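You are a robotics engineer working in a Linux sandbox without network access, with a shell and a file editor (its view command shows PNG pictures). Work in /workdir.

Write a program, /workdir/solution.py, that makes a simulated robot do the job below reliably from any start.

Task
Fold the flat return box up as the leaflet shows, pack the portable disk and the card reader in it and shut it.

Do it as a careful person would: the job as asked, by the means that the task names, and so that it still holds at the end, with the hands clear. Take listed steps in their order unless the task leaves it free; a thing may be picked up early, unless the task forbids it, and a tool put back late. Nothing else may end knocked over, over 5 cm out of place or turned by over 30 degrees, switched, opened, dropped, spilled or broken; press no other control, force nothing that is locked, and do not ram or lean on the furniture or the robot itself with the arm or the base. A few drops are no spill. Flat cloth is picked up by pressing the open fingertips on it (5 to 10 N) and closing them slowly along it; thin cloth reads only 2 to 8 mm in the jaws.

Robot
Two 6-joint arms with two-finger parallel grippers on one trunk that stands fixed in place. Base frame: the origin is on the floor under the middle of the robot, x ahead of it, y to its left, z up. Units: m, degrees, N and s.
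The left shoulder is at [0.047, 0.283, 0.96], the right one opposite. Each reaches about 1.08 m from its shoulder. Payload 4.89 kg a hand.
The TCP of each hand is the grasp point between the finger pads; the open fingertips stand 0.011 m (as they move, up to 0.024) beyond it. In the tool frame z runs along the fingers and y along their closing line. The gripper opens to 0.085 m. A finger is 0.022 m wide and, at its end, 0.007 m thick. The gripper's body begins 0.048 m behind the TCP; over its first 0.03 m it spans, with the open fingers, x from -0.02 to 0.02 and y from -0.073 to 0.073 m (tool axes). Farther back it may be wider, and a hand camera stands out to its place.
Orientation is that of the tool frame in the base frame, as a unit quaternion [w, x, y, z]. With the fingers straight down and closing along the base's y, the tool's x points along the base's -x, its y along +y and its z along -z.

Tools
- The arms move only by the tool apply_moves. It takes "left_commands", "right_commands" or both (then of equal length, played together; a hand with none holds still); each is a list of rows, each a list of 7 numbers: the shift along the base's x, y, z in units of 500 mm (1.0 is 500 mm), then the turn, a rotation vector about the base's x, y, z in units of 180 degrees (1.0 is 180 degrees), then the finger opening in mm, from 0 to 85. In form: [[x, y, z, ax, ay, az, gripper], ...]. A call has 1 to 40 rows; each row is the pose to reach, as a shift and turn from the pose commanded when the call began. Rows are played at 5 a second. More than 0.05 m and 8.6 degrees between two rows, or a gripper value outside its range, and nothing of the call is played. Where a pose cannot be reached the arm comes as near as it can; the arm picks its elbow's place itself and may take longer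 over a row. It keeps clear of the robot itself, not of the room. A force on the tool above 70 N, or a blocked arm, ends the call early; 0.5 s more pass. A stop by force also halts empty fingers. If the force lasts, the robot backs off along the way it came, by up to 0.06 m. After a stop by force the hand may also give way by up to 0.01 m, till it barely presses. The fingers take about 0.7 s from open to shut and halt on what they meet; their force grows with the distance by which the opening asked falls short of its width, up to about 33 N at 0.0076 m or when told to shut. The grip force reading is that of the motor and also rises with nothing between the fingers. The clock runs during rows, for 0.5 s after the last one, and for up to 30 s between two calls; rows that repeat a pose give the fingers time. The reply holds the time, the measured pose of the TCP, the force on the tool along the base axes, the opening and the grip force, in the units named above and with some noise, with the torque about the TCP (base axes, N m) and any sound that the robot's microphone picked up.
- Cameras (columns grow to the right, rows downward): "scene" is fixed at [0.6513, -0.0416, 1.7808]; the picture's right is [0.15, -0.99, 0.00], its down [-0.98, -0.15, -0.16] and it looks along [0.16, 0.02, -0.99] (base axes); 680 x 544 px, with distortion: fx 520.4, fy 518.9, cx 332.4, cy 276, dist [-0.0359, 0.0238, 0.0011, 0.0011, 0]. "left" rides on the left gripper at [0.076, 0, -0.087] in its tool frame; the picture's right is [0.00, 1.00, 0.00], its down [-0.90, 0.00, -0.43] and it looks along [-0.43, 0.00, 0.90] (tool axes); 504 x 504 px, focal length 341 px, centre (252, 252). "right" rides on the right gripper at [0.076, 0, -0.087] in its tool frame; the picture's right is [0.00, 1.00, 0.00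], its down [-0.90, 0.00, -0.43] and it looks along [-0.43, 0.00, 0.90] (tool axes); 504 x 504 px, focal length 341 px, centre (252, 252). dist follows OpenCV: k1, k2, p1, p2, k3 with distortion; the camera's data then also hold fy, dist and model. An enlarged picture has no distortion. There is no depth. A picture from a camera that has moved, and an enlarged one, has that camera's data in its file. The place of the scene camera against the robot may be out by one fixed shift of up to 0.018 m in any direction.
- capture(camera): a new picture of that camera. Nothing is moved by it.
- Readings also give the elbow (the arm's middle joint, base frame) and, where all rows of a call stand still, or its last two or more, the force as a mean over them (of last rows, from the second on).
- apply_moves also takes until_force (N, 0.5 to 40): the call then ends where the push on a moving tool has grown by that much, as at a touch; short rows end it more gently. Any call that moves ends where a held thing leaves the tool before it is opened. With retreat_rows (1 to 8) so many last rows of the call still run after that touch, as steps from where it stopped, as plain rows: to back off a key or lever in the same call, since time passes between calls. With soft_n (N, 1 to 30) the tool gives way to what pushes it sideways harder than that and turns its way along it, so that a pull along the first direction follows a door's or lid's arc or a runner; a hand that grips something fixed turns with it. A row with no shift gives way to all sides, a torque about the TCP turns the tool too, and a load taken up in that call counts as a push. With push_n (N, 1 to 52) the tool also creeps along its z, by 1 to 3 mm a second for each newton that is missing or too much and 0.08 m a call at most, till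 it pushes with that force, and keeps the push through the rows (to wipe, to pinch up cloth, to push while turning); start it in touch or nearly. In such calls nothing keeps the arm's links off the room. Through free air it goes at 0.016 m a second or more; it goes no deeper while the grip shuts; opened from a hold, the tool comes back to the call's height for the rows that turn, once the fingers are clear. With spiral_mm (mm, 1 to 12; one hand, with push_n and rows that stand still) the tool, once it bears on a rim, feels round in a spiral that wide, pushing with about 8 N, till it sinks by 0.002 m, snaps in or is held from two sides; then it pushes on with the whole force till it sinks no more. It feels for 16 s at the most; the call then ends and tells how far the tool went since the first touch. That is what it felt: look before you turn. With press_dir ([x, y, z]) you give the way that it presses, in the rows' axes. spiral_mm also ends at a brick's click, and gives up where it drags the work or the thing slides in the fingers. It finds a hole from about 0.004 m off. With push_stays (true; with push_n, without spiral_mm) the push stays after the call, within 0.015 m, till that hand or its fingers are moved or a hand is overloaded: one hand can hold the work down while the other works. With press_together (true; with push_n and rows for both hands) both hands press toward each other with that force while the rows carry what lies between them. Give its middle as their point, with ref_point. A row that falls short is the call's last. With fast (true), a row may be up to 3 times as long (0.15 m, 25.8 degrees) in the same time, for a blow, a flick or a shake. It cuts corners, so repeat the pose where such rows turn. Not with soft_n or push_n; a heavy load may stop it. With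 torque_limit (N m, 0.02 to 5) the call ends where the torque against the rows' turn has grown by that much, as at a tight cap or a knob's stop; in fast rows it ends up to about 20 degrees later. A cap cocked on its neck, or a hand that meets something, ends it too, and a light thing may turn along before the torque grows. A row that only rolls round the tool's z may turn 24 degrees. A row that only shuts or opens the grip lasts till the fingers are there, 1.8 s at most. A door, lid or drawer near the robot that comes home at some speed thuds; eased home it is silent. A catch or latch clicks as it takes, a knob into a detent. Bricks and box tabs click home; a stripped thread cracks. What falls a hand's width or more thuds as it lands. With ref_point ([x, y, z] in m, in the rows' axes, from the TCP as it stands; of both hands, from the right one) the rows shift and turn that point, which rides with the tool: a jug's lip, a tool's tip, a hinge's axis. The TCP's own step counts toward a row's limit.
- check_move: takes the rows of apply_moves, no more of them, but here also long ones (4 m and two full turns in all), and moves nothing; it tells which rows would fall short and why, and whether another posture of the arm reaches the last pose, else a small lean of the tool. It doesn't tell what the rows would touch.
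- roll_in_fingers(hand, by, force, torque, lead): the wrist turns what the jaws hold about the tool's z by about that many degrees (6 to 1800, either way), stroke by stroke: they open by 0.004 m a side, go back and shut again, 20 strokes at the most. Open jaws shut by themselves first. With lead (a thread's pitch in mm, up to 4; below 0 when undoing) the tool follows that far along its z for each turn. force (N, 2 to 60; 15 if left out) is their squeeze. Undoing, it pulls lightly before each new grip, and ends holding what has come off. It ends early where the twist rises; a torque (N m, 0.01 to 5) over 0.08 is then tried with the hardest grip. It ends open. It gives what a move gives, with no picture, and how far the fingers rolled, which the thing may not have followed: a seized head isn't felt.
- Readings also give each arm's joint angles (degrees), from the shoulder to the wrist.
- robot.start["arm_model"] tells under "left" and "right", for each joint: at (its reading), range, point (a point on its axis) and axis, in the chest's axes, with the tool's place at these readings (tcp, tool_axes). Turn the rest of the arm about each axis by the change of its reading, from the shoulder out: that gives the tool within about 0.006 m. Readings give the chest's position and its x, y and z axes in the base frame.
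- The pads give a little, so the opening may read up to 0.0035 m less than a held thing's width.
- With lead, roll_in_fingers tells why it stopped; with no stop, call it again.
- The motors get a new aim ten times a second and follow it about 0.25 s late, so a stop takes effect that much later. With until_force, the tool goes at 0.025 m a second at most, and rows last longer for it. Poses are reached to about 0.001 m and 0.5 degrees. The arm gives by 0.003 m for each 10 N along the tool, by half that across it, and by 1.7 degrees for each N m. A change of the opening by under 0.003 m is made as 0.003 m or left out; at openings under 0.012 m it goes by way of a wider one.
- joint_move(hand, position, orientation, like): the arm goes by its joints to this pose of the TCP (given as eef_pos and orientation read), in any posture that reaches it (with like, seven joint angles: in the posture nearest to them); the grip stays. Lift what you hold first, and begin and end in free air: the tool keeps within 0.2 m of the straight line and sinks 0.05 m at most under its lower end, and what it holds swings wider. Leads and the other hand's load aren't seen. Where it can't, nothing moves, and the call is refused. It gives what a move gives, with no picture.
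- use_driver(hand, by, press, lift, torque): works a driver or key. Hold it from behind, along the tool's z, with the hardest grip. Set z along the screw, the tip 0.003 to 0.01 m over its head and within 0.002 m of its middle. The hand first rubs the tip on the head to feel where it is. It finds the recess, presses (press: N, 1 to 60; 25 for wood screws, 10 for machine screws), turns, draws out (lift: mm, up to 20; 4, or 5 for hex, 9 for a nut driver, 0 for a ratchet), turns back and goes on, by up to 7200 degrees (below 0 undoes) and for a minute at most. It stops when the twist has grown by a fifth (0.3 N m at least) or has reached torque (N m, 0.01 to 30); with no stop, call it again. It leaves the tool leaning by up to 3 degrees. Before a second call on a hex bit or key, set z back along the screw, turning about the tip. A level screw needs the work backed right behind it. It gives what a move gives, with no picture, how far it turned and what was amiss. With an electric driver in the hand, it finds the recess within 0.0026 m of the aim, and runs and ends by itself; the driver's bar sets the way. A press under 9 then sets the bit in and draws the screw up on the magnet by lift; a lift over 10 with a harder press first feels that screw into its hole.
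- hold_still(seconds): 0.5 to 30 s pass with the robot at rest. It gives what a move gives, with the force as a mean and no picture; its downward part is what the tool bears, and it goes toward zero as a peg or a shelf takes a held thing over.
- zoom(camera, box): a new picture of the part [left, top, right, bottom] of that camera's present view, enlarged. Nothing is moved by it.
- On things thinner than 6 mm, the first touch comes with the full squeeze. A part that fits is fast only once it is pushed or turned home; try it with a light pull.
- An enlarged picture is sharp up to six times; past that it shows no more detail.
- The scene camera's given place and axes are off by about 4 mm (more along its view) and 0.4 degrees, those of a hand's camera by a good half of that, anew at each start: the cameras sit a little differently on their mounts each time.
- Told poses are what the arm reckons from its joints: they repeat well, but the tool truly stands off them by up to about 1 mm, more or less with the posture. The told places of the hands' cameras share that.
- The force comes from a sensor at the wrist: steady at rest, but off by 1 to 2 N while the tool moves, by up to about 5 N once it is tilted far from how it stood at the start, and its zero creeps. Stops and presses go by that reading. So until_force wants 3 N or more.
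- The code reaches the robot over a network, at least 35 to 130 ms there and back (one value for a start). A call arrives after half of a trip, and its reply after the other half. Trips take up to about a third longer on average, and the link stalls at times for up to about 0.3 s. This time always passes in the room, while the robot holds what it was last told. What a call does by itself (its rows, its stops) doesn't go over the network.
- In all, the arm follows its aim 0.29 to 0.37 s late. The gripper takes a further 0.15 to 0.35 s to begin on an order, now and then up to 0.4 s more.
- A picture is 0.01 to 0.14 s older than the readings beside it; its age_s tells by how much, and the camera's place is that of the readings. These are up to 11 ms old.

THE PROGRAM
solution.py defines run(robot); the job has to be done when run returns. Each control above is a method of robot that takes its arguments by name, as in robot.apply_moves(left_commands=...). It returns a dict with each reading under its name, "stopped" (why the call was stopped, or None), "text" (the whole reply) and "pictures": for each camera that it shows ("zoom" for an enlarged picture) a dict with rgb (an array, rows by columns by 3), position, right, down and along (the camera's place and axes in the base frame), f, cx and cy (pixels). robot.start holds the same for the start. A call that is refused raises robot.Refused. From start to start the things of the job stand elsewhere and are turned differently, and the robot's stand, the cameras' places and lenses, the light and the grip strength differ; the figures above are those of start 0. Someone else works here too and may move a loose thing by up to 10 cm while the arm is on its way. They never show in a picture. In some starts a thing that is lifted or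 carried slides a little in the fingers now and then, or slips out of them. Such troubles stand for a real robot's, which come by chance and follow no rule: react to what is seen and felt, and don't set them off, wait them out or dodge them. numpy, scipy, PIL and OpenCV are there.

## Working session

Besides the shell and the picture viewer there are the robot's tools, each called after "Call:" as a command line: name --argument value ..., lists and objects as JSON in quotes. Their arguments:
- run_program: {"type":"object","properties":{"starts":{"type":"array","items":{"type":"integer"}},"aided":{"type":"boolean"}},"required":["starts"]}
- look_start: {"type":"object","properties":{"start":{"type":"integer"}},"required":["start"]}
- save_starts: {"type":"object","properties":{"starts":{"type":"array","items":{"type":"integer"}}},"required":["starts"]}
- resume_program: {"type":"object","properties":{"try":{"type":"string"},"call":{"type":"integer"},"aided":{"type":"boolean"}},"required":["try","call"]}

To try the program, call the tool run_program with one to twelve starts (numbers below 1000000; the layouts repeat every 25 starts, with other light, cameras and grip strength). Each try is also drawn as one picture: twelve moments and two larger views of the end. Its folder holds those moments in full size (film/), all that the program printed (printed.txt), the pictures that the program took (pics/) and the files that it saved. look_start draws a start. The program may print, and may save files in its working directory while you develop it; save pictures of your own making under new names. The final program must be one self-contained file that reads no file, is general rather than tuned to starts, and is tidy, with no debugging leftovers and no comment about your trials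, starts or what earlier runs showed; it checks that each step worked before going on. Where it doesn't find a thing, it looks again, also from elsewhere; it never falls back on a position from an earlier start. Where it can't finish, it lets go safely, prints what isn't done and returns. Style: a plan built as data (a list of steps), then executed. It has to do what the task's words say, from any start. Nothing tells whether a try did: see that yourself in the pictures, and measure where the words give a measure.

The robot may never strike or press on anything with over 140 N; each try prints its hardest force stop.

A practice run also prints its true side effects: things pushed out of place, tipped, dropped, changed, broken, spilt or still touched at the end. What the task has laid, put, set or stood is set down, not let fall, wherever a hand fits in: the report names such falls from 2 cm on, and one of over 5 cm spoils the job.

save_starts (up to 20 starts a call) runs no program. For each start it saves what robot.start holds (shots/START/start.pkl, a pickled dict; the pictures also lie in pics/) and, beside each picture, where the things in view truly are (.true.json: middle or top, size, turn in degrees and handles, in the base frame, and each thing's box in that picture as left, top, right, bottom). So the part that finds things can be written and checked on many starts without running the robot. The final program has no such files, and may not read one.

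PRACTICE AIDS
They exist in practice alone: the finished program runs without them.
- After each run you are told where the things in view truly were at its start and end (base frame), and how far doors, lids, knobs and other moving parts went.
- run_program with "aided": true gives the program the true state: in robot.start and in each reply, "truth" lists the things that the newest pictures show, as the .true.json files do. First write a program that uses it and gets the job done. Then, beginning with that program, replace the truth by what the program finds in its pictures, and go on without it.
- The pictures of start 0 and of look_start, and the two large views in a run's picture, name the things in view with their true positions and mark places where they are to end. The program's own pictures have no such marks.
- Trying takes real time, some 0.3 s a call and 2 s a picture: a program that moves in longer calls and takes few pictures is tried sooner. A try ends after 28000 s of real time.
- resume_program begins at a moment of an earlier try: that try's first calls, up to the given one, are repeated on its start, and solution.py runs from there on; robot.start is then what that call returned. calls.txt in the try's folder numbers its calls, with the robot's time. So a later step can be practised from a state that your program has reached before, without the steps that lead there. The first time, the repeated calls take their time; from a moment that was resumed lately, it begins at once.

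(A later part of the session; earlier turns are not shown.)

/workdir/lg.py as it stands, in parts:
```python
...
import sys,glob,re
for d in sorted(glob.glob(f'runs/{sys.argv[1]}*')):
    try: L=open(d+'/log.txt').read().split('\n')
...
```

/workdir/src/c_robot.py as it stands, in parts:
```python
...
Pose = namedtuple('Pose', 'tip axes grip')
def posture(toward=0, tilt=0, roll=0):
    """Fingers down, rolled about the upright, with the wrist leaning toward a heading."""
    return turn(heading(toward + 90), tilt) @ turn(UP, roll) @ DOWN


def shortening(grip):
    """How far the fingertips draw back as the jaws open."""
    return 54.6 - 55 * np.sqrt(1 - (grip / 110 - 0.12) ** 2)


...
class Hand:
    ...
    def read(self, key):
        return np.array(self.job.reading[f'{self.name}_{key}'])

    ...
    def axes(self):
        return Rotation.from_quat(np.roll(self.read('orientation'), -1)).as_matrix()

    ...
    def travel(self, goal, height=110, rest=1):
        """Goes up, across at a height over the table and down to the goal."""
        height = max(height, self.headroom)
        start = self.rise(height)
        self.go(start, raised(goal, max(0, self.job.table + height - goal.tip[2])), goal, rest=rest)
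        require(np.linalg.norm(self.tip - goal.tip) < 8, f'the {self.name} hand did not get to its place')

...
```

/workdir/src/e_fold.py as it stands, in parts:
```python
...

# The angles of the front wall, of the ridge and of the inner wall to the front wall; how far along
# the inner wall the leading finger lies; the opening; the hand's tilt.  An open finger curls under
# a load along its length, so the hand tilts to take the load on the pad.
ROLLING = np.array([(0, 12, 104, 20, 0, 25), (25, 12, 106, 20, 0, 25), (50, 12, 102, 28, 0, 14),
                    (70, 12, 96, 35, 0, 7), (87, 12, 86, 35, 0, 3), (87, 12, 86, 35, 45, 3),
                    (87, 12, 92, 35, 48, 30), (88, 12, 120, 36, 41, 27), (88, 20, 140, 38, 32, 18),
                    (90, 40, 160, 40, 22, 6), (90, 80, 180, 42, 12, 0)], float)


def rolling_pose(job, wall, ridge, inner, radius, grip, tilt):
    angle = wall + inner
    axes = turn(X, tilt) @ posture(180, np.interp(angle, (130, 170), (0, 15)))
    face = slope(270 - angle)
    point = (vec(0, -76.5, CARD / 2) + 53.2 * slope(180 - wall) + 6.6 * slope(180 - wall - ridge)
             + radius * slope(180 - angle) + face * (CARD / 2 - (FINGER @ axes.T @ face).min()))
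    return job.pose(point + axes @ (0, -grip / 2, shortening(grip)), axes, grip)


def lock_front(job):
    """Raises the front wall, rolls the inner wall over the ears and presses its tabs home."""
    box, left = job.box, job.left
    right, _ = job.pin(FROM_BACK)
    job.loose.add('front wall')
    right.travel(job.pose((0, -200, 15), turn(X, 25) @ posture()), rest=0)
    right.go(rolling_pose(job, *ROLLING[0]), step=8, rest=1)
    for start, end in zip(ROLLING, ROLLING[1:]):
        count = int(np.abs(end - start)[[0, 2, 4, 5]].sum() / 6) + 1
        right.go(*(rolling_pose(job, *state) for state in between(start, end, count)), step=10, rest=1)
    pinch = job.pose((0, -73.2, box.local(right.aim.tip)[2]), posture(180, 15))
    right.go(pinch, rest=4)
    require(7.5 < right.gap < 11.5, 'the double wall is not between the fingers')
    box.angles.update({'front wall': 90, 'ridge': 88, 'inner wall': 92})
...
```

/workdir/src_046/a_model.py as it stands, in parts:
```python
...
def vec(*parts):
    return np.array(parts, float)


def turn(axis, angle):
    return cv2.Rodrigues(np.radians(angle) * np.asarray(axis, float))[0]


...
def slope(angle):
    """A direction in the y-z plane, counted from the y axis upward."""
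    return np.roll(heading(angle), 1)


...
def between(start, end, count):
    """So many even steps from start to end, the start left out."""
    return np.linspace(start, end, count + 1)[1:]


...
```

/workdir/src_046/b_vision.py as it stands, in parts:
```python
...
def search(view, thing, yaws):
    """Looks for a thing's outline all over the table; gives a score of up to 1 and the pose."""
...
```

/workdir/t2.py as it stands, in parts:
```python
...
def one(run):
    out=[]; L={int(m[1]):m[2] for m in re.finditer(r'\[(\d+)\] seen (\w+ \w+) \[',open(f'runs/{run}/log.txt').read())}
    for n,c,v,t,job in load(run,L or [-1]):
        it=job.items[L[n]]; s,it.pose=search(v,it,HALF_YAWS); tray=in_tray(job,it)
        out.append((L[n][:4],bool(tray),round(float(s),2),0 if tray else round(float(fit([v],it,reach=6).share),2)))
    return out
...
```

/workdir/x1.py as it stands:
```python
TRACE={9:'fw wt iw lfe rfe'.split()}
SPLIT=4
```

Call:
resume_program --try "049_start25" --call 111 --aided true

```text
start 25: the program ran to its end; ended at 351 s after 114 calls; force stops 0; side effects: return box is still touched; return box inner is still touched; picture: runs/050_start25/film.png
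truly, at the start (base frame, m): flat return box middle [0.817, 0.13, 0.741], turned -15.0 degrees; portable disk middle [0.735, -0.142, 0.748], turned -48.0 degrees; flat return box inside top [0.817, 0.131, 0.743], turned -15.0 degrees; card reader middle [0.958, -0.103, 0.748], turned 65.0 degrees; flat return box left lid wing middle [0.765, 0.355, 0.741], turned to 0.0 degrees (shut 90.0, open 0.0); flat return box left back ear middle [0.728, 0.259, 0.741], turned to 0.0 degrees (shut 90.0, open 0.0); flat return box left side middle [0.702, 0.16, 0.741], turned to -0.0 degrees (shut 90.0, open 0.0); flat return box lid middle [0.868, 0.324, 0.741], turned to 0.0 degrees (shut 90.0, open 0.0); flat return box back wall middle [0.843, 0.229, 0.741], turned to -0.0 degrees (shut 90.0, open 0.0); flat return box lid flap middle [0.891, 0.415, 0.741], turned to 0.0 degrees (shut 90.0, open 0.0); flat return box left front ear middle [0.676, 0.06, 0.741], turned to -0.0 degrees (shut 90.0, open 0.0); flat return box right lid wing middle [0.972, 0.3, 0.741], turned to 0.0 degrees (shut 90.0, open 0.0); flat return box inner wall middle [0.775, -0.028, 0.741], turned to -0.0 degrees (shut 90.0, open 0.0); flat return box right back ear middle [0.957, 0.199, 0.741], turned to 0.0 degrees (shut 90.0, open 0.0); flat return box wall top middle [0.783, 0.001, 0.741], turned to -0.0 degrees (shut 90.0, open 0.0); flat return box front wall middle [0.79, 0.03, 0.741], turned to -0.0 degrees (shut 90.0, open 0.0)
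truly, at the end (base frame, m): flat return box middle [0.771, 0.225, 0.741], turned -1.0 degrees; portable disk middle [0.735, -0.142, 0.748], turned -48.0 degrees; flat return box inside top [0.771, 0.227, 0.743], turned -1.0 degrees; card reader middle [0.958, -0.103, 0.748], turned 65.0 degrees; flat return box inner wall middle [0.769, 0.121, 0.763], turned to 154.7 degrees (shut 90.0, open 0.0); flat return box front wall middle [0.769, 0.125, 0.753], turned to 24.8 degrees (shut 90.0, open 0.0); flat return box back wall middle [0.772, 0.329, 0.741], turned to 0.2 degrees (shut 90.0, open 0.0); flat return box wall top middle [0.769, 0.098, 0.766], turned to 11.1 degrees (shut 90.0, open 0.0); flat return box left front ear middle [0.706, 0.152, 0.77], turned to 88.1 degrees (shut 90.0, open 0.0); flat return box left back ear middle [0.708, 0.301, 0.77], turned to 87.7 degrees (shut 90.0, open 0.0); flat return box right back ear middle [0.837, 0.299, 0.771], turned to 88.2 degrees (shut 90.0, open 0.0); flat return box right front ear middle [0.835, 0.15, 0.771], turned to 87.8 degrees (shut 90.0, open 0.0); flat return box left side middle [0.677, 0.227, 0.768], turned to 86.1 degrees (shut 90.0, open 0.0); flat return box right side middle [0.865, 0.224, 0.768], turned to 84.5 degrees (shut 90.0, open 0.0); flat return box lid middle [0.773, 0.427, 0.742], turned to -0.2 degrees (shut 90.0, open 0.0); flat return box right lid wing middle [0.881, 0.429, 0.742], turned to 0.1 degrees (shut 90.0, open 0.0)
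truly, parts that move: flat return box left lid wing turns from 90 (shut) to 0 (open) degrees: 0 at the start, 0 to 0 on the way, 0 at the end; flat return box left back ear turns from 90 (shut) to 0 (open) degrees: 0 at the start, -78.9 to 88.1 on the way, 87.7 at the end; flat return box left side turns from 90 (shut) to 0 (open) degrees: -0 at the start, -0 to 161.8 on the way, 86.1 at the end; flat return box lid turns from 90 (shut) to 0 (open) degrees: 0 at the start, -0.2 to 0.1 on the way, -0.2 at the end; flat return box back wall turns from 90 (shut) to 0 (open) degrees: -0 at the start, -0.5 to 0.2 on the way, 0.2 at the end; flat return box lid flap turns from 90 (shut) to 0 (open) degrees: 0 at the start, 0 to 0 on the way, 0 at the end; flat return box left front ear turns from 90 (shut) to 0 (open) degrees: -0 at the start, -78.8 to 88.7 on the way, 88.1 at the end; flat return box right lid wing turns from 90 (shut) to 0 (open) degrees: 0 at the start, 0 to 0.1 on the way, 0.1 at the end
```

```bash
cd /workdir; cat > tr.py <<'E'
"""tr.py RUN: trace lines joined"""
import sys,glob,re
for d in sorted(glob.glob(f'runs/{sys.argv[1]}*')):
    print('==',d[5:]); t=open(d+'/log.txt').read()
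    t=re.sub(r'\n +T ',' | ',t); t=re.sub(r' moved \[.*?\]','',t) if 'm' not in sys.argv else t
    L=[re.sub(r' +',' ',l).strip() for l in t.split('\n')]
    pat=sys.argv[2] if len(sys.argv)>2 else ''
    print('\n'.join(l[:150] for l in L if re.search(pat,l) and not l.startswith('wall')))
E
python3 tr.py 050; grep -B6 -A1 "left the tool" runs/044_start16/log.txt | tail -9 | cut -c1-130
```

```text
== 050_start25
(113) travel r [ -87.1 -301. 190.1] F [0.4 0.7 0.2] gap 0.0 | fw 0 iw 45 lfe 88 rfe 87 wt 1
(117) ease_off l [ -1.7 -101.8 37.1] F [ 1.1 -1.9 -0.3] gap 0.0 | fw 0 iw 45 lfe 88 rfe 87 wt 1
(121) travel l [ 0. 45.7 10.3] F [ 1. -0.8 0.6] gap 0.0 | fw 0 lfe 88 rfe 87 wt 1
(125) press l [ 0.5 45.7 3.8] F [-6.3 -2.8 26.3] gap 0.0 | fw 0 lfe 88 rfe 87 wt 1
(129) travel r [ -30.9 -134.4 189.9] F [0.2 0.2 0.4] gap 0.0 | fw 0 lfe 88 rfe 87 wt 1
[133] match r iw 46 ls 74 rs 85 [769.7 225.3 -0.4] err [-0.1 0.3 0.3] | lbe 88 lfe 88 ls 86 rbe 88 rfe 87 rs 85
(134) travel r [ -0.4 -199.7 15. ] F [1.8 0.3 1. ] gap 0.0 | fw 0 iw 45 lfe 88 rfe 87 wt 1
(138) lock_front r [ 0.5 -138.7 24.9] F [ 0.8 -3.9 1.8] gap 0.0 | fw 5 iw 88 lfe 88 rfe 87 wt 9
(142) go r [ 0.4 -125.2 42.2] F [ 0.3 -4.6 0.7] gap 0.0 | fw 23 iw 88 lfe 88 rfe 87 wt 9
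(146) go r [ 0.2 -121.5 45.8] F [ 2.6 -4. 0.6] gap 0.0 | fw 28 iw 88 lfe 88 rfe 87 wt 9
(150) go r [ 0.5 -105.1 59.2] F [ 1.3 -3.3 1.3] gap 0.0 | fw 40 iw 88 lfe 88 rfe 87 wt 9
(154) go r [ 0.3 -91.3 66. ] F [ 2.3 -3.2 1.7] gap 0.0 | fw 50 iw 88 lfe 88 rfe 87 wt 9
(158) go r [ 0.6 -72.8 71.2] F [ 0.5 -2.4 2.5] gap 0.0 | fw 60 iw 87 lfe 88 rfe 87 wt 9
(162) go r [ 0.7 -63. 71.5] F [ 0.4 -2.2 2.7] gap 0.0 | fw 66 iw 87 lfe 88 rfe 87 wt 9
(166) go r [ 0.2 -50.2 71.9] F [ 0.4 -2.1 1.7] gap 0.0 | fw 72 iw 87 lfe 88 rfe 87 wt 8
(170) go r [ -0. -44.2 70.7] F [ 1. -1.2 2.1] gap 0.0 | fw 71 iw 88 lfe 88 rfe 87 wt 9
(174) go r [ -0.2 -54.8 70.7] F [0.5 0. 2.7] gap 22.8 | fw 48 iw 99 lfe 88 rfe 87 wt 9
(178) go r [ 0.8 -66.3 67.9] F [-0.5 -0.4 2.6] gap 45.6 | fw 30 iw 99 lfe 88 rfe 87 wt 8
(182) go r [ 0.9 -65.3 58.5] F [ 0.9 -0.1 3.9] gap 45.6 | fw 21 iw 119 lfe 88 rfe 87 wt 8
(186) go r [ 0.9 -63. 52.2] F [ 1.9 -0.1 4. ] gap 48.5 | fw 19 iw 133 lfe 88 rfe 87 wt 8
(190) go r [ 0.7 -61. 43.5] F [0.5 0.2 3.6] gap 45.6 | fw 22 iw 142 lfe 88 rfe 87 wt 8
(194) go r [ 0.6 -61.4 37.7] F [2.3 0.4 3.3] gap 42.8 | fw 24 iw 149 lfe 88 rfe 88 wt 8
(198) go r [ 0.3 -61.7 33.1] F [2.4 0.4 3.1] gap 35.5 | fw 26 iw 152 lfe 89 rfe 89 wt 8
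(202) go r [ 0.3 -63.4 29.8] F [ 1.1 -0.2 2.4] gap 32.5 | fw 26 iw 155 lfe 88 rfe 88 wt 8
(206) go r [ 0.1 -64.9 26.1] F [ 0. -0.2 4.1] gap 26.4 | fw 27 iw 155 lfe 89 rfe 89 wt 9
(210) go r [ -0. -67.3 23.2] F [0.9 0.4 4.1] gap 23.1 | fw 23 iw 155 lfe 88 rfe 87 wt 10
(214) go r [ 0.2 -70.2 19.2] F [2.2 1. 4.9] gap 17.2 | fw 22 iw 155 lfe 88 rfe 87 wt 14
(218) go r [ 0. -73.2 16.4] F [1.9 1. 4.5] gap 11.2 | fw 22 iw 155 lfe 88 rfe 87 wt 17
(222) lock_front r [ 0.2 -73.3 14.7] F [0.3 0.1 2.8] gap 0.0 | fw 25 iw 155 lfe 88 rfe 88 wt 11
9 lock the front wall FAILED [225] Trouble('the double wall is not between the fingers') line [1025, 22]

   [280] seen card reader [ 998.  -342.8  -61.1] err [-0.   0.2 -0.1] 
        (281) travel r [ 228.1 -469.    44.2] F [-0.7  0.3  0.6] gap 66.1
        (283) take r [ 228.5 -469.1   22.9] F [-0.7  0.3  0.7] gap 66.1
        (284) touch r [ 228.5 -469.1    4.7] F [-0.8  0.3  0.8] gap 66.1
        (285) set_jaws r [ 228.6 -469.     5. ] F [-0.8  0.5  0.8] gap 44.1
   [286] stopped: stopped in row 15 (right hand): the held thing left the tool; the commanded pose is now the measured one
        (287) travel r [ 227.7 -468.7   25. ] F [-0.4  0.1  0.5] gap 0.0
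        (288) touch r [ 227.4 -468.8    4.6] F [-0.7  0.   1.6] gap 0.0 touch
16 pack the card reader FAILED [288] Trouble('the right hand was stopped in row 15 (right hand): the held thing left the tool; the
```

```bash
cd /workdir && cat > t1.py <<'E'
import sys; sys.argv=['x']
exec(open('dry.py').read())
class J:
    def pose(s,p,a,g=0): return Pose(p,a,g)
def info(*st):
    wall,ridge,inner,radius,grip,tilt=st
    p=rolling_pose(J(),*st); O=p.tip+p.axes@(0,-grip/2,-shortening(grip)); L=p.tip+p.axes@(0,grip/2,-shortening(grip))
    w=O-vec(0,-76.5,1.5)
    return p,O,L,w@slope(180-wall),w@slope(270-wall)-1.5
print('old')
for st in ROLLING[4:]:
    p,O,L,rho,gap=info(*st); print(st,'O',O[1:],'L',L[1:],'rho %.0f gap %.1f'%(rho,gap))
print('new')
for st in [(0,9,97,30,36,25),(25,9,97,28,36,45),(45,9,97,28,36,55),(60,9,97,28,36,0),(75,9,97,28,36,0),(88,9,97,28,36,0),(88,12,120,33,36,0),(88,12,120,36,36,0),(88,20,140,38,32,0),(88,20,140,38,30,0)]:
    st=list(st)
    if st[5]==0: st[5]=min(range(0,70),key=lambda t:abs(info(*st[:5],t)[4]))
    p,O,L,rho,gap=info(*st); print(st,'O',O[1:],'L',L[1:],'rho %.0f gap %.1f'%(rho,gap))
E
python3 t1.py
```

```text
old
[87. 12. 86. 35.  0.  3.] O [-44.  70.] L [-44.  70.] rho 67 gap -37.5
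[87. 12. 86. 35. 45.  3.] O [-89.  68.] L [-44.  70.] rho 67 gap 7.5
[87. 12. 92. 35. 48. 30.] O [-85.  42.] L [-43.  66.] rho 41 gap 4.8
[ 88.  12. 120.  36.  41.  27.] O [-80.  28.] L [-44.  47.] rho 27 gap 1.5
[ 88.  20. 140.  38.  32.  18.] O [-79.  25.] L [-49.  34.] rho 23 gap 0.5
[ 90.  40. 160.  40.  22.   6.] O [-78.  21.] L [-57.  23.] rho 19 gap 0.4
[ 90.  80. 180.  42.  12.   0.] O [-81.  14.] L [-69.  14.] rho 12 gap 2.5
new
[0, 9, 97, 30, 36, 25] O [-174.   18.] L [-141.   33.] rho 97 gap -18.1
[25, 9, 97, 28, 36, 45] O [-143.   28.] L [-118.   53.] rho 72 gap 3.1
[45, 9, 97, 28, 36, 55] O [-118.   34.] L [-97.  64.] rho 52 gap 4.8
[60, 9, 97, 28, 36, 0] O [-118.   70.] L [-82.  70.] rho 80 gap 0.1
[75, 9, 97, 28, 36, 46] O [-89.  41.] L [-64.  67.] rho 41 gap 0.1
[88, 9, 97, 28, 36, 33] O [-80.  43.] L [-49.  63.] rho 41 gap 0.1
[88, 12, 120, 33, 36, 25] O [-79.  33.] L [-47.  49.] rho 32 gap 0.1
[88, 12, 120, 36, 36, 3] O [-80.  46.] L [-44.  48.] rho 44 gap -0.0
[88, 20, 140, 38, 32, 22] O [-79.  22.] L [-49.  34.] rho 21 gap -0.0
[88, 20, 140, 38, 30, 5] O [-78.  32.] L [-49.  35.] rho 31 gap -0.7
```

```bash
cd /workdir && python3 - <<'E'
p='src/e_fold.py'; s=open(p).read()
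i=s.index('# The angles of the front wall, of the ridge'); j=s.index('def rolling_pose')
s=s[:i]+'''# The angles of the front wall, of the ridge and of the inner wall to the front wall; how far along
# the inner wall the leading finger bears; the opening; the hand's tilt.  Opening and tilt are such
# that the trailing finger backs the front wall from half way up.
ROLLING = np.array([(0, 9, 100, 28, 36, 25), (25, 9, 98, 28, 36, 42), (45, 9, 97, 28, 36, 55),
                    (60, 9, 97, 28, 36, 53), (75, 9, 97, 28, 36, 45), (88, 9, 97, 28, 36, 33),
                    (88, 12, 120, 34, 38, 27), (88, 20, 140, 38, 32, 18), (90, 40, 160, 40, 22, 6),
                    (90, 80, 180, 42, 12, 0)], float)


'''+s[j:]
s=s.replace("right.travel(job.pose((0, -200, 15), turn(X, 25) @ posture()), rest=0)","right.travel(job.pose((0, -207, 26), turn(X, 25) @ posture(), 36), rest=0)")
open(p,'w').write(s)
E
python3 dry.py v 4 @0 @1 @2 @3 @9 | tail -2; python3 build.py from=049_start25:9 only=9 extra=x1.py loud=0 keep=0
```

```text
  3 fold up the other side: t 150 pics 14 room 34 elbow 31 0 [] []
  9 lock the front wall: t 213 pics 15 room -1 elbow 36 0 [] []
resume runs/049_start25 call 111
```

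Call:
resume_program --try "049_start25" --call 111 --aided true

```text
start 25: the program ran to its end; ended at 345 s after 98 calls; force stops 0; side effects: return box is still touched; picture: runs/051_start25/film.png
truly, at the start (base frame, m): flat return box middle [0.817, 0.13, 0.741], turned -15.0 degrees; portable disk middle [0.735, -0.142, 0.748], turned -48.0 degrees; flat return box inside top [0.817, 0.131, 0.743], turned -15.0 degrees; card reader middle [0.958, -0.103, 0.748], turned 65.0 degrees; flat return box left lid wing middle [0.765, 0.355, 0.741], turned to 0.0 degrees (shut 90.0, open 0.0); flat return box left back ear middle [0.728, 0.259, 0.741], turned to 0.0 degrees (shut 90.0, open 0.0); flat return box left side middle [0.702, 0.16, 0.741], turned to -0.0 degrees (shut 90.0, open 0.0); flat return box lid middle [0.868, 0.324, 0.741], turned to 0.0 degrees (shut 90.0, open 0.0); flat return box back wall middle [0.843, 0.229, 0.741], turned to -0.0 degrees (shut 90.0, open 0.0); flat return box lid flap middle [0.891, 0.415, 0.741], turned to 0.0 degrees (shut 90.0, open 0.0); flat return box left front ear middle [0.676, 0.06, 0.741], turned to -0.0 degrees (shut 90.0, open 0.0); flat return box right lid wing middle [0.972, 0.3, 0.741], turned to 0.0 degrees (shut 90.0, open 0.0); flat return box inner wall middle [0.775, -0.028, 0.741], turned to -0.0 degrees (shut 90.0, open 0.0); flat return box right back ear middle [0.957, 0.199, 0.741], turned to 0.0 degrees (shut 90.0, open 0.0); flat return box wall top middle [0.783, 0.001, 0.741], turned to -0.0 degrees (shut 90.0, open 0.0); flat return box front wall middle [0.79, 0.03, 0.741], turned to -0.0 degrees (shut 90.0, open 0.0)
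truly, at the end (base frame, m): flat return box middle [0.771, 0.225, 0.741], turned -1.0 degrees; portable disk middle [0.735, -0.142, 0.748], turned -48.0 degrees; flat return box inside top [0.771, 0.227, 0.743], turned -1.0 degrees; card reader middle [0.958, -0.103, 0.748], turned 65.0 degrees; flat return box front wall middle [0.769, 0.122, 0.742], turned to 0.5 degrees (shut 90.0, open 0.0); flat return box back wall middle [0.772, 0.329, 0.741], turned to 0.2 degrees (shut 90.0, open 0.0); flat return box left front ear middle [0.706, 0.152, 0.77], turned to 88.0 degrees (shut 90.0, open 0.0); flat return box right back ear middle [0.836, 0.299, 0.77], turned to 88.2 degrees (shut 90.0, open 0.0); flat return box left back ear middle [0.708, 0.301, 0.77], turned to 87.7 degrees (shut 90.0, open 0.0); flat return box wall top middle [0.769, 0.092, 0.742], turned to 0.3 degrees (shut 90.0, open 0.0); flat return box right front ear middle [0.834, 0.15, 0.77], turned to 87.1 degrees (shut 90.0, open 0.0); flat return box inner wall middle [0.769, 0.081, 0.767], turned to 70.7 degrees (shut 90.0, open 0.0); flat return box right side middle [0.864, 0.224, 0.768], turned to 85.1 degrees (shut 90.0, open 0.0); flat return box left side middle [0.677, 0.227, 0.768], turned to 86.3 degrees (shut 90.0, open 0.0); flat return box lid middle [0.773, 0.427, 0.742], turned to -0.2 degrees (shut 90.0, open 0.0); flat return box right lid wing middle [0.881, 0.429, 0.742], turned to 0.1 degrees (shut 90.0, open 0.0)
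truly, parts that move: flat return box left lid wing turns from 90 (shut) to 0 (open) degrees: 0 at the start, 0 to 0 on the way, 0 at the end; flat return box left back ear turns from 90 (shut) to 0 (open) degrees: 0 at the start, 0 to 87.8 on the way, 87.7 at the end; flat return box left side turns from 90 (shut) to 0 (open) degrees: -0 at the start, -0 to 86.4 on the way, 86.3 at the end; flat return box lid turns from 90 (shut) to 0 (open) degrees: 0 at the start, -0.2 to 0.1 on the way, -0.2 at the end; flat return box back wall turns from 90 (shut) to 0 (open) degrees: -0 at the start, -0.5 to 0.2 on the way, 0.2 at the end; flat return box lid flap turns from 90 (shut) to 0 (open) degrees: 0 at the start, 0 to 0 on the way, 0 at the end; flat return box left front ear turns from 90 (shut) to 0 (open) degrees: -0 at the start, -0 to 88 on the way, 88 at the end; flat return box right lid wing turns from 90 (shut) to 0 (open) degrees: 0 at the start, 0 to 0.1 on the way, 0.1 at the end
```

```bash
cd /workdir; python3 tr.py 051 | tail -n +8
```

```text
(134) travel r [ -0.3 -206.1 25.7] F [ 1.8 -0.1 1.3] gap 36.0 | fw 0 iw 45 lfe 88 rfe 87 wt 1
(138) lock_front r [ 0.3 -154.7 24.6] F [ 2.3 -3. 2.9] gap 42.0 | fw -0 iw 57 lfe 88 rfe 87 wt 1
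(142) go r [ 0.3 -143.9 34.5] F [ 1.7 -3.1 2.7] gap 41.1 | fw -0 iw 70 lfe 88 rfe 87 wt 4
(146) go r [ 0.3 -130.4 40.6] F [ 2.3 -2.2 1.4] gap 36.0 | fw 2 iw 66 lfe 88 rfe 87 wt 5
(150) go r [ 0.3 -115.7 46.6] F [ 3.2 -5. 2. ] gap 37.2 | fw 6 iw 92 lfe 88 rfe 87 wt 10
(154) go r [ 0.5 -108.1 49.2] F [ 3.3 -6. 2.2] gap 37.6 | fw 10 iw 108 lfe 88 rfe 87 wt 10
(158) lock_front r [ 0.5 -91.9 53.6] F [ 2.5 -3.7 2.5] gap 36.7 | fw 7 iw 124 lfe 88 rfe 87 wt 10
(162) lock_front r [ 0.2 -76.2 54.2] F [ 2.9 -2.5 2.5] gap 36.7 | fw 3 iw 128 lfe 88 rfe 87 wt 7
(166) go r [ 0.2 -66. 52.8] F [ 1.7 -0.6 0.7] gap 36.4 | fw 0 iw 71 lfe 88 rfe 87 wt 0
(170) go r [ -0. -63.7 51.8] F [ 2.2 -0.7 1.1] gap 36.4 | fw 0 iw 71 lfe 88 rfe 87 wt 0
(174) go r [ 0.2 -62.1 43.1] F [ 1.4 -0.6 1.5] gap 36.4 | fw 0 iw 71 lfe 88 rfe 87 wt 0
(178) go r [ 0.4 -62.4 38.1] F [ 1.9 -0.5 1.5] gap 36.4 | fw 0 iw 71 lfe 88 rfe 87 wt 0
(182) go r [ 0.5 -62.6 31.8] F [1.3 0.1 1.1] gap 33.7 | fw 0 iw 71 lfe 88 rfe 87 wt 0
(186) go r [ 0.5 -63.5 28.9] F [1.3 0. 1.2] gap 33.7 | fw 0 iw 71 lfe 88 rfe 87 wt 0
(190) go r [ 0.4 -65.2 25.4] F [ 1.2 -0.5 0.7] gap 26.4 | fw 0 iw 71 lfe 88 rfe 87 wt 0
(194) go r [ 0.3 -67.4 21.8] F [ 0.3 -0.1 1. ] gap 23.6 | fw 0 iw 71 lfe 88 rfe 87 wt 0
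(198) go r [ -0.4 -70.5 16.9] F [0.5 0. 0.9] gap 16.3 | fw 0 iw 71 lfe 88 rfe 87 wt 0
(202) go r [ -0.1 -73.9 14.1] F [ 0.6 -0.3 1. ] gap 11.6 | fw 0 iw 71 lfe 88 rfe 87 wt 0
(206) lock_front r [ 0.1 -72.9 13.9] F [ 0.6 -0.2 0.6] gap 0.0 | fw 0 iw 71 lfe 88 rfe 87 wt 0
9 lock the front wall FAILED [209] Trouble('the double wall is not between the fingers') line [1025, 22]
```

```bash
cd /workdir && python3 - <<'E'
p='src/e_fold.py'; s=open(p).read()
i=s.index('ROLLING = '); j=s.index('def rolling_pose')
s=s[:i]+'''ROLLING = np.array([(0, 9, 102, 20, 0, 25), (20, 9, 100, 20, 0, 25), (25, 9, 98, 22, 36, 38),
                    (45, 9, 97, 26, 36, 53), (60, 9, 97, 28, 36, 53), (75, 9, 97, 28, 36, 45),
                    (88, 9, 97, 28, 36, 33), (88, 12, 120, 34, 38, 27), (88, 20, 140, 38, 32, 18),
                    (90, 40, 160, 40, 22, 6), (90, 80, 180, 42, 12, 0)], float)


'''+s[j:]
s=s.replace("right.travel(job.pose((0, -207, 26), turn(X, 25) @ posture(), 36), rest=0)","right.travel(job.pose((0, -200, 15), turn(X, 25) @ posture()), rest=0)")
open(p,'w').write(s)
E
python3 build.py from=049_start25:9 only=9 extra=x1.py loud=0 keep=0
```

```text
resume runs/049_start25 call 111
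```

Call:
resume_program --try "049_start25" --call 111 --aided true

```text
start 25: the program ran to its end; ended at 391 s after 160 calls; force stops 0; side effects: none; picture: runs/052_start25/film.png
truly, at the start (base frame, m): flat return box middle [0.817, 0.13, 0.741], turned -15.0 degrees; portable disk middle [0.735, -0.142, 0.748], turned -48.0 degrees; flat return box inside top [0.817, 0.131, 0.743], turned -15.0 degrees; card reader middle [0.958, -0.103, 0.748], turned 65.0 degrees; flat return box left lid wing middle [0.765, 0.355, 0.741], turned to 0.0 degrees (shut 90.0, open 0.0); flat return box left back ear middle [0.728, 0.259, 0.741], turned to 0.0 degrees (shut 90.0, open 0.0); flat return box left side middle [0.702, 0.16, 0.741], turned to -0.0 degrees (shut 90.0, open 0.0); flat return box lid middle [0.868, 0.324, 0.741], turned to 0.0 degrees (shut 90.0, open 0.0); flat return box back wall middle [0.843, 0.229, 0.741], turned to -0.0 degrees (shut 90.0, open 0.0); flat return box lid flap middle [0.891, 0.415, 0.741], turned to 0.0 degrees (shut 90.0, open 0.0); flat return box left front ear middle [0.676, 0.06, 0.741], turned to -0.0 degrees (shut 90.0, open 0.0); flat return box right lid wing middle [0.972, 0.3, 0.741], turned to 0.0 degrees (shut 90.0, open 0.0); flat return box inner wall middle [0.775, -0.028, 0.741], turned to -0.0 degrees (shut 90.0, open 0.0); flat return box right back ear middle [0.957, 0.199, 0.741], turned to 0.0 degrees (shut 90.0, open 0.0); flat return box wall top middle [0.783, 0.001, 0.741], turned to -0.0 degrees (shut 90.0, open 0.0); flat return box front wall middle [0.79, 0.03, 0.741], turned to -0.0 degrees (shut 90.0, open 0.0)
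truly, at the end (base frame, m): flat return box middle [0.772, 0.224, 0.742], turned -1.0 degrees; portable disk middle [0.735, -0.142, 0.748], turned -48.0 degrees; flat return box inside top [0.772, 0.225, 0.743], turned -1.0 degrees; card reader middle [0.958, -0.103, 0.748], turned 65.0 degrees; flat return box left lid wing middle [0.667, 0.429, 0.742], turned to 0.0 degrees (shut 90.0, open 0.0); flat return box lid flap middle [0.775, 0.518, 0.742], turned to 0.0 degrees (shut 90.0, open 0.0); flat return box left back ear middle [0.71, 0.299, 0.769], turned to 87.7 degrees (shut 90.0, open 0.0); flat return box lid middle [0.774, 0.425, 0.741], turned to 0.1 degrees (shut 90.0, open 0.0); flat return box back wall middle [0.773, 0.327, 0.742], turned to -0.1 degrees (shut 90.0, open 0.0); flat return box left side middle [0.68, 0.225, 0.768], turned to 89.1 degrees (shut 90.0, open 0.0); laser pickup middle [0.728, 0.75, 0.745], turned -80.0 degrees; flat return box right back ear middle [0.835, 0.297, 0.769], turned to 88.1 degrees (shut 90.0, open 0.0); flat return box right lid wing middle [0.881, 0.427, 0.742], turned to 0.1 degrees (shut 90.0, open 0.0); spindle platter middle [0.828, 0.73, 0.745], turned -90.0 degrees
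truly, parts that move: flat return box left lid wing turns from 90 (shut) to 0 (open) degrees: 0 at the start, 0 to 0 on the way, 0 at the end; flat return box left back ear turns from 90 (shut) to 0 (open) degrees: 0 at the start, 0 to 87.8 on the way, 87.7 at the end; flat return box left side turns from 90 (shut) to 0 (open) degrees: -0 at the start, -0 to 89.1 on the way, 89.1 at the end; flat return box lid turns from 90 (shut) to 0 (open) degrees: 0 at the start, -0.2 to 0.1 on the way, 0.1 at the end; flat return box back wall turns from 90 (shut) to 0 (open) degrees: -0 at the start, -0.8 to 0.2 on the way, -0.1 at the end; flat return box lid flap turns from 90 (shut) to 0 (open) degrees: 0 at the start, 0 to 0 on the way, 0 at the end; flat return box left front ear turns from 90 (shut) to 0 (open) degrees: -0 at the start, -0 to 90.1 on the way, 89.6 at the end; flat return box right lid wing turns from 90 (shut) to 0 (open) degrees: 0 at the start, 0 to 0.1 on the way, 0.1 at the end
Done.
```

```bash
cd /workdir; python3 tr.py 052 | tail -n +8
```

```text
(134) travel r [ -0.5 -200.2 15.1] F [1.9 0.1 0.9] gap 0.0 | fw 0 iw 45 lfe 88 rfe 87 wt 1
(138) lock_front r [ 0.1 -140. 24.3] F [ 0.4 -4. 1.6] gap 0.0 | fw 4 iw 87 lfe 88 rfe 87 wt 8
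(142) lock_front r [ 0.2 -128.2 43. ] F [ 1.2 -3.4 -0.2] gap 0.0 | fw 20 iw 84 lfe 88 rfe 87 wt 8
(146) go r [ -0. -131.7 42.6] F [ 1.3 -2.1 0.6] gap 14.8 | fw 21 iw 81 lfe 88 rfe 87 wt 9
(150) go r [ 0. -135.3 39. ] F [ 1. -2.3 1.7] gap 29.6 | fw 20 iw 81 lfe 88 rfe 87 wt 9
(154) go r [ -0.2 -135.3 36.6] F [ 1.2 -2.1 1.3] gap 37.6 | fw 20 iw 81 lfe 88 rfe 87 wt 9
(158) go r [ 0.4 -121.4 43.7] F [ 2.1 -3.3 0.3] gap 39.3 | fw 25 iw 81 lfe 88 rfe 87 wt 8
(162) go r [ 0.7 -113.3 51.1] F [ 0.6 -11.1 6.5] gap 37.6 | fw 31 iw 86 lfe 88 rfe 87 wt 10
(166) lock_front r [ 0.8 -91.9 55.6] F [ 3. -4.1 6. ] gap 38.8 | fw 65 iw 73 lfe 88 rfe 87 wt 7
(170) lock_front r [ 0.7 -76.4 55.7] F [ 3.8 -2.2 4.2] gap 36.4 | fw 83 iw 72 lfe 89 rfe 89 wt 7
(174) go r [ -0.8 -67. 53.7] F [ 2.8 -2.8 4.2] gap 35.2 | fw 90 iw 76 lfe 90 rfe 90 wt 8
(178) go r [ -0.4 -65.2 52.9] F [ 2.5 -2.4 3.9] gap 35.2 | fw 90 iw 79 lfe 90 rfe 90 wt 8
(182) go r [ -0.2 -62.1 45.7] F [ 1.9 -1.5 4.8] gap 38.8 | fw 90 iw 91 lfe 90 rfe 90 wt 10
(186) go r [ 0.6 -62.1 41.5] F [ 1.6 -1. 5. ] gap 38.8 | fw 90 iw 99 lfe 90 rfe 90 wt 10
(190) go r [ 0.1 -62.2 34. ] F [2.3 0.2 4.4] gap 35.2 | fw 90 iw 116 lfe 90 rfe 90 wt 10
(194) go r [ -0. -63.2 31.2] F [0.1 1. 4.2] gap 32.8 | fw 90 iw 123 lfe 90 rfe 90 wt 10
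[198] stopped: stopped in row 5 (right hand): the held thing left the tool; the commanded pose is now the measured one
(199) go r [ -0.1 -64.2 28.2] F [-0.6 2. 6.4] gap 28.1 | fw 90 iw 129 lfe 90 rfe 90 wt 13
(203) go r [ -0.2 -65.7 26.4] F [0.3 3.6 7.9] gap 24.0 | fw 90 iw 127 lfe 90 wt 24
(207) go r [ -0. -68.7 22.8] F [-0.4 2.2 9.7] gap 18.0 | fw 90 iw 124 lfe 90 wt 41
[211] stopped: stopped in row 3 (right hand): the held thing left the tool; the commanded pose is now the measured one
(212) go r [ -0.2 -72.9 15.2] F [0.6 5.8 1.5] gap 12.4 | fw 91 iw 122 lfe 90 rfe 90 wt 54
(216) lock_front r [ -0.2 -73.2 14.6] F [-0.9 2.1 1. ] gap 9.2 | fw 90 iw 121 lfe 90 rfe 90 wt 58
(220) set_jaws r [ 0. -72.5 14.9] F [-0.6 1.6 1.6] gap 12.8 | fw 90 iw 120 lfe 90 rfe 90 wt 56
(224) ease_off l [ 0.9 46.1 34.9] F [ 0.3 -1.2 0.3] gap 0.0 | fw 90 iw 120 lfe 90 wt 54
(228) lock_front l [ 44.3 -74.7 66.4] F [ 0.5 -0.3 0.1] gap 0.0 | fw 90 iw 120 lfe 90 wt 54
(232) press l [ 45.1 -73.8 57.8] F [-7.6 -0.4 27.6] gap 0.0 | fw 90 iw 105 lfe 90 wt 70
(236) set_jaws r [ 0.5 -74.3 14.6] F [ 0.1 -3.8 0.8] gap 10.9 | fw 90 iw 108 lfe 90 rfe 90 wt 70
(240) set_jaws r [ 0.6 -74.3 14.4] F [ 0.3 -0.8 0.5] gap 12.1 | fw 90 iw 108 lfe 90 rfe 90 wt 70
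(244) set_jaws r [ 1.1 -75.2 13.8] F [-0.4 -2.8 0.8] gap 9.2 | fw 90 iw 108 lfe 90 rfe 90 wt 72
[248] heard click, click
(248) set_jaws r [ 0.7 -73.9 14.9] F [ 0.1 -1.7 -0.1] gap 12.4 | fw 90 iw 94 lfe 90 rfe 90 wt 86
(252) set_jaws r [ 0.5 -74.3 14.8] F [0.1 0.1 0.2] gap 30.4 | fw 90 iw 93 lfe 90 rfe 90 wt 87
(256) ease_off l [ 44.5 -75. 85.4] F [ 0.4 -1.5 -0.7] gap 0.0 | fw 90 iw 93 lfe 90 rfe 90 wt 86
(260) lock_front l [ 44.8 60.5 149.7] F [ 0.5 -1.8 0.2] gap 0.0 | fw 90 iw 93 lfe 90 wt 86
9 k the front wall [263] 381s room -8 err [-2.5 1.4 0.2] | fw 90 iw 93 lbe 88 lfe 90 ls 89 rbe 88 rs 89 wt 86
(264) travel l [-211.5 273.8 230.2] F [0.9 0.4 0.2] gap 0.0 | fw 90 iw 93 lfe 90 wt 86
(268) travel r [-206.7 -485.7 230.6] F [ 0.4 0.5 -0.4] gap 0.0 | lfe 90
```

```bash
cd /workdir && python3 - <<'E'
p='src/e_fold.py'; s=open(p).read()
i=s.index('ROLLING = '); j=s.index('def rolling_pose')
s=s[:i]+'''ROLLING = np.array([(0, 9, 102, 20, 0, 25), (25, 9, 100, 18, 0, 25), (50, 9, 97, 18, 0, 32),
                    (56, 9, 97, 18, 42, 50), (72, 9, 97, 20, 42, 55), (88, 9, 97, 24, 42, 49),
                    (88, 12, 120, 34, 38, 27), (88, 20, 140, 38, 32, 18), (90, 40, 160, 40, 22, 6),
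                    (90, 80, 180, 42, 12, 0)], float)


'''+s[j:]
open(p,'w').write(s)
t=open('t1.py').read(); open('t1.py','w').write(t[:t.index("print('old')")]+'''
for a,b in zip(ROLLING[2:],ROLLING[3:]):
  for st in between(a,b,2):
    p,O,L,rho,gap=info(*st); print(st,'O',O[1:],'L',L[1:],'rho %.0f gap %.1f'%(rho,gap))
''')
E
python3 t1.py; python3 build.py from=049_start25:9 only=9 extra=x1.py loud=0 keep=0
```

```text
[53.  9. 97. 18. 21. 41.] O [-113.   48.] L [-97.  61.] rho 59 gap 0.2
[56.  9. 97. 18. 42. 50.] O [-121.   30.] L [-94.  62.] rho 49 gap 19.6
[64.  9. 97. 19. 42. 52.] O [-110.   32.] L [-85.  65.] rho 42 gap 15.8
[72.  9. 97. 20. 42. 55.] O [-99.  31.] L [-75.  66.] rho 35 gap 10.7
[80.  9. 97. 22. 42. 52.] O [-90.  32.] L [-64.  65.] rho 32 gap 6.4
[88.  9. 97. 24. 42. 49.] O [-81.  31.] L [-53.  62.] rho 29 gap 1.9
[ 88.  10. 108.  29.  40.  38.] O [-80.  31.] L [-49.  56.] rho 30 gap 1.2
[ 88.  12. 120.  34.  38.  27.] O [-80.  31.] L [-46.  48.] rho 29 gap 0.6
[ 88.  16. 130.  36.  35.  22.] O [-79.  28.] L [-47.  41.] rho 26 gap 0.0
[ 88.  20. 140.  38.  32.  18.] O [-79.  25.] L [-49.  34.] rho 23 gap 0.5
[ 89.  30. 150.  39.  27.  12.] O [-78.  23.] L [-52.  28.] rho 21 gap 0.1
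[ 90.  40. 160.  40.  22.   6.] O [-78.  21.] L [-57.  23.] rho 19 gap 0.4
[ 90.  60. 170.  41.  17.   3.] O [-79.  17.] L [-62.  18.] rho 16 gap 0.8
[ 90.  80. 180.  42.  12.   0.] O [-81.  14.] L [-69.  14.] rho 12 gap 2.5
resume runs/049_start25 call 111
```

Call:
resume_program --try "049_start25" --call 111 --aided true

```text
start 25: the program ran to its end; ended at 393 s after 162 calls; force stops 0; side effects: none; picture: runs/053_start25/film.png
truly, at the start (base frame, m): flat return box middle [0.817, 0.13, 0.741], turned -15.0 degrees; portable disk middle [0.735, -0.142, 0.748], turned -48.0 degrees; flat return box inside top [0.817, 0.131, 0.743], turned -15.0 degrees; card reader middle [0.958, -0.103, 0.748], turned 65.0 degrees; flat return box left lid wing middle [0.765, 0.355, 0.741], turned to 0.0 degrees (shut 90.0, open 0.0); flat return box left back ear middle [0.728, 0.259, 0.741], turned to 0.0 degrees (shut 90.0, open 0.0); flat return box left side middle [0.702, 0.16, 0.741], turned to -0.0 degrees (shut 90.0, open 0.0); flat return box lid middle [0.868, 0.324, 0.741], turned to 0.0 degrees (shut 90.0, open 0.0); flat return box back wall middle [0.843, 0.229, 0.741], turned to -0.0 degrees (shut 90.0, open 0.0); flat return box lid flap middle [0.891, 0.415, 0.741], turned to 0.0 degrees (shut 90.0, open 0.0); flat return box left front ear middle [0.676, 0.06, 0.741], turned to -0.0 degrees (shut 90.0, open 0.0); flat return box right lid wing middle [0.972, 0.3, 0.741], turned to 0.0 degrees (shut 90.0, open 0.0); flat return box inner wall middle [0.775, -0.028, 0.741], turned to -0.0 degrees (shut 90.0, open 0.0); flat return box right back ear middle [0.957, 0.199, 0.741], turned to 0.0 degrees (shut 90.0,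 open 0.0); flat return box wall top middle [0.783, 0.001, 0.741], turned to -0.0 degrees (shut 90.0, open 0.0); flat return box front wall middle [0.79, 0.03, 0.741], turned to -0.0 degrees (shut 90.0, open 0.0)
truly, at the end (base frame, m): flat return box middle [0.773, 0.224, 0.742], turned 0.0 degrees; portable disk middle [0.735, -0.142, 0.748], turned -48.0 degrees; flat return box inside top [0.773, 0.225, 0.743], turned 0.0 degrees; card reader middle [0.958, -0.103, 0.748], turned 65.0 degrees; flat return box left lid wing middle [0.667, 0.429, 0.742], turned to 0.0 degrees (shut 90.0, open 0.0); flat return box lid flap middle [0.775, 0.518, 0.742], turned to 0.0 degrees (shut 90.0, open 0.0); flat return box left back ear middle [0.711, 0.299, 0.769], turned to 87.6 degrees (shut 90.0, open 0.0); flat return box lid middle [0.774, 0.425, 0.741], turned to 0.1 degrees (shut 90.0, open 0.0); flat return box back wall middle [0.773, 0.327, 0.742], turned to -0.1 degrees (shut 90.0, open 0.0); flat return box left side middle [0.681, 0.224, 0.768], turned to 89.1 degrees (shut 90.0, open 0.0); laser pickup middle [0.728, 0.75, 0.745], turned -80.0 degrees; flat return box right back ear middle [0.836, 0.297, 0.769], turned to 88.1 degrees (shut 90.0, open 0.0); flat return box right lid wing middle [0.881, 0.427, 0.742], turned to 0.1 degrees (shut 90.0, open 0.0); spindle platter middle [0.828, 0.73, 0.745], turned -90.0 degrees
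truly, parts that move: flat return box left lid wing turns from 90 (shut) to 0 (open) degrees: 0 at the start, 0 to 0 on the way, 0 at the end; flat return box left back ear turns from 90 (shut) to 0 (open) degrees: 0 at the start, 0 to 87.8 on the way, 87.6 at the end; flat return box left side turns from 90 (shut) to 0 (open) degrees: -0 at the start, -0 to 89.1 on the way, 89.1 at the end; flat return box lid turns from 90 (shut) to 0 (open) degrees: 0 at the start, -0.2 to 0.1 on the way, 0.1 at the end; flat return box back wall turns from 90 (shut) to 0 (open) degrees: -0 at the start, -1.1 to 0.2 on the way, -0.1 at the end; flat return box lid flap turns from 90 (shut) to 0 (open) degrees: 0 at the start, 0 to 0 on the way, 0 at the end; flat return box left front ear turns from 90 (shut) to 0 (open) degrees: -0 at the start, -0 to 90.1 on the way, 89.6 at the end; flat return box right lid wing turns from 90 (shut) to 0 (open) degrees: 0 at the start, 0 to 0.1 on the way, 0.1 at the end
Done.
```

```bash
cd /workdir; python3 tr.py 053 | tail -n +9 | cut -c1-110
```

```text
(138) lock_front r [ 0.9 -140.8 23.8] F [ 2.7 -4. 1.6] gap 0.0 | fw 4 iw 85 lfe 88 rfe 87 wt 8
(142) go r [ 0.6 -128.2 40.5] F [ 1.8 -4.2 -0.1] gap 0.0 | fw 20 iw 85 lfe 88 rfe 87 wt 9
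(146) go r [ 0.6 -125.1 44.4] F [ 2. -3.6 -0.1] gap 0.0 | fw 24 iw 85 lfe 88 rfe 87 wt 9
(150) go r [ 0.5 -110.4 57. ] F [ 2.4 -3.7 1.3] gap 0.0 | fw 37 iw 85 lfe 88 rfe 87 wt 9
(154) go r [ 0.7 -101.6 60.6] F [ 2.2 -3.7 2.5] gap 0.0 | fw 44 iw 86 lfe 88 rfe 87 wt 9
(158) go r [ 0.2 -105.3 57.9] F [ 2. -2.4 3.5] gap 13.3 | fw 45 iw 85 lfe 88 rfe 87 wt 9
(162) go r [ 0.5 -108.7 54.4] F [ 1.7 -4.9 5.8] gap 28.4 | fw 42 iw 86 lfe 88 rfe 87 wt 9
(166) go r [ 0.9 -109. 47.7] F [ 3.8 -7.1 6.7] gap 44.4 | fw 39 iw 89 lfe 88 rfe 87 wt 9
[170] stopped: stopped in row 5 (right hand): the held thing left the tool; the commanded pose is now the meas
(171) lock_front r [ 0.4 -86.4 48.5] F [ 3.3 -2.8 4.1] gap 41.1 | fw 63 iw 88 lfe 88 rfe 87 wt 9
(175) lock_front r [ 0.5 -67.6 46.8] F [ 2.7 -4.1 5.7] gap 42.8 | fw 82 iw 86 lfe 89 rfe 88 wt 8
[179] stopped: stopped in row 5 (right hand): the held thing left the tool; the commanded pose is now the meas
(180) go r [ 0. -64. 44.2] F [ 2.2 -1.3 4.8] gap 39.9 | fw 87 iw 92 lfe 89 rfe 89 wt 9
(184) go r [ 0.5 -62.8 40.6] F [ 1.8 -1.4 4.9] gap 39.9 | fw 90 iw 100 lfe 90 rfe 90 wt 10
(188) go r [ 0.6 -62.6 39.3] F [ 1.1 -0.6 4.1] gap 37.6 | fw 90 iw 104 lfe 90 rfe 90 wt 10
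(192) go r [ 0.4 -62.7 33.1] F [1.3 0. 4.6] gap 35.2 | fw 90 iw 118 lfe 90 rfe 90 wt 9
(196) go r [ 0.5 -63.9 30.3] F [1. 0.6 3.9] gap 32.8 | fw 90 iw 125 lfe 90 rfe 90 wt 9
(200) go r [ 0.3 -64.5 28.2] F [2.5 2.2 7.5] gap 28.1 | fw 90 iw 128 lfe 90 wt 15
(204) go r [ 0. -65.5 26.1] F [1.2 3.5 8.8] gap 24.5 | fw 90 iw 127 lfe 90 wt 25
(208) go r [ 0. -68.5 22.7] F [ 0.8 3.8 10.1] gap 18.0 | fw 90 iw 124 lfe 90 wt 41
[212] stopped: stopped in row 4 (right hand): the held thing left the tool; the commanded pose is now the meas
(213) go r [ -0.5 -73.3 14.3] F [1.5 4.8 1.1] gap 13.6 | fw 91 iw 122 lfe 90 rfe 90 wt 54
(217) lock_front r [ -0.4 -73. 13.8] F [-0.2 3.6 0.8] gap 9.2 | fw 90 iw 121 lfe 90 rfe 90 wt 58
(221) set_jaws r [ -0.4 -72.7 13.9] F [0.3 1.8 1.1] gap 12.8 | fw 90 iw 120 lfe 90 rfe 90 wt 56
(225) ease_off l [ 0.9 45.6 34.7] F [ 0.7 -1.1 -0.3] gap 0.0 | fw 90 iw 119 lfe 90 wt 52
(229) lock_front l [ 45.3 -74.1 66.3] F [ 0.9 -1.1 -0.4] gap 0.0 | fw 90 iw 121 lfe 90 wt 53
[233] stopped: stopped in row 6 (right hand): the held thing left the tool; the commanded pose is now the meas
(234) press l [ 46.1 -73.9 57.9] F [-5.6 0.5 30. ] gap 0.0 | fw 90 iw 106 lfe 90 wt 70
(238) set_jaws r [ 0.8 -74.3 13.3] F [ 2.2 -2.3 0.8] gap 10.9 | fw 90 iw 108 lfe 90 rfe 90 wt 70
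(242) set_jaws r [ 0.9 -73.5 14. ] F [ 0.4 -1.4 0.4] gap 12.4 | fw 90 iw 108 lfe 90 rfe 90 wt 70
(246) set_jaws r [ 0.4 -75.2 13.3] F [-0.2 -3. 0.7] gap 9.2 | fw 90 iw 106 lfe 90 rfe 90 wt 74
[250] heard click, click
(250) set_jaws r [ 0.9 -74.9 13.1] F [-0.1 -0.6 0.3] gap 12.4 | fw 90 iw 93 lfe 90 rfe 90 wt 88
(254) set_jaws r [ 0.2 -75. 12.9] F [ 0.2 -0.3 0.3] gap 30.4 | fw 90 iw 92 lfe 90 rfe 90 wt 88
(258) ease_off l [ 45.1 -74.3 84.7] F [ 0.6 -1.5 -0.4] gap 0.0 | fw 90 iw 92 lfe 90 rfe 90 wt 87
(262) lock_front l [ 45.1 59.6 150.3] F [ 0.8 -1. -1.1] gap 0.0 | fw 90 iw 92 lfe 90 wt 87
9 k the front wall [265] 383s room -7 err [-2.9 1.5 0. ] | fw 90 iw 92 lbe 88 lfe 90 ls 89 rbe 88 rs 89 wt 87
(266) travel l [-211.5 273.3 229.4] F [ 0.9 0.3 -0.7] gap 0.0 | fw 90 iw 92 lfe 90 wt 87
(270) travel r [-206.1 -485.6 231. ] F [ 0.3 0.6 -0.2] gap 0.0 | lfe 90
```

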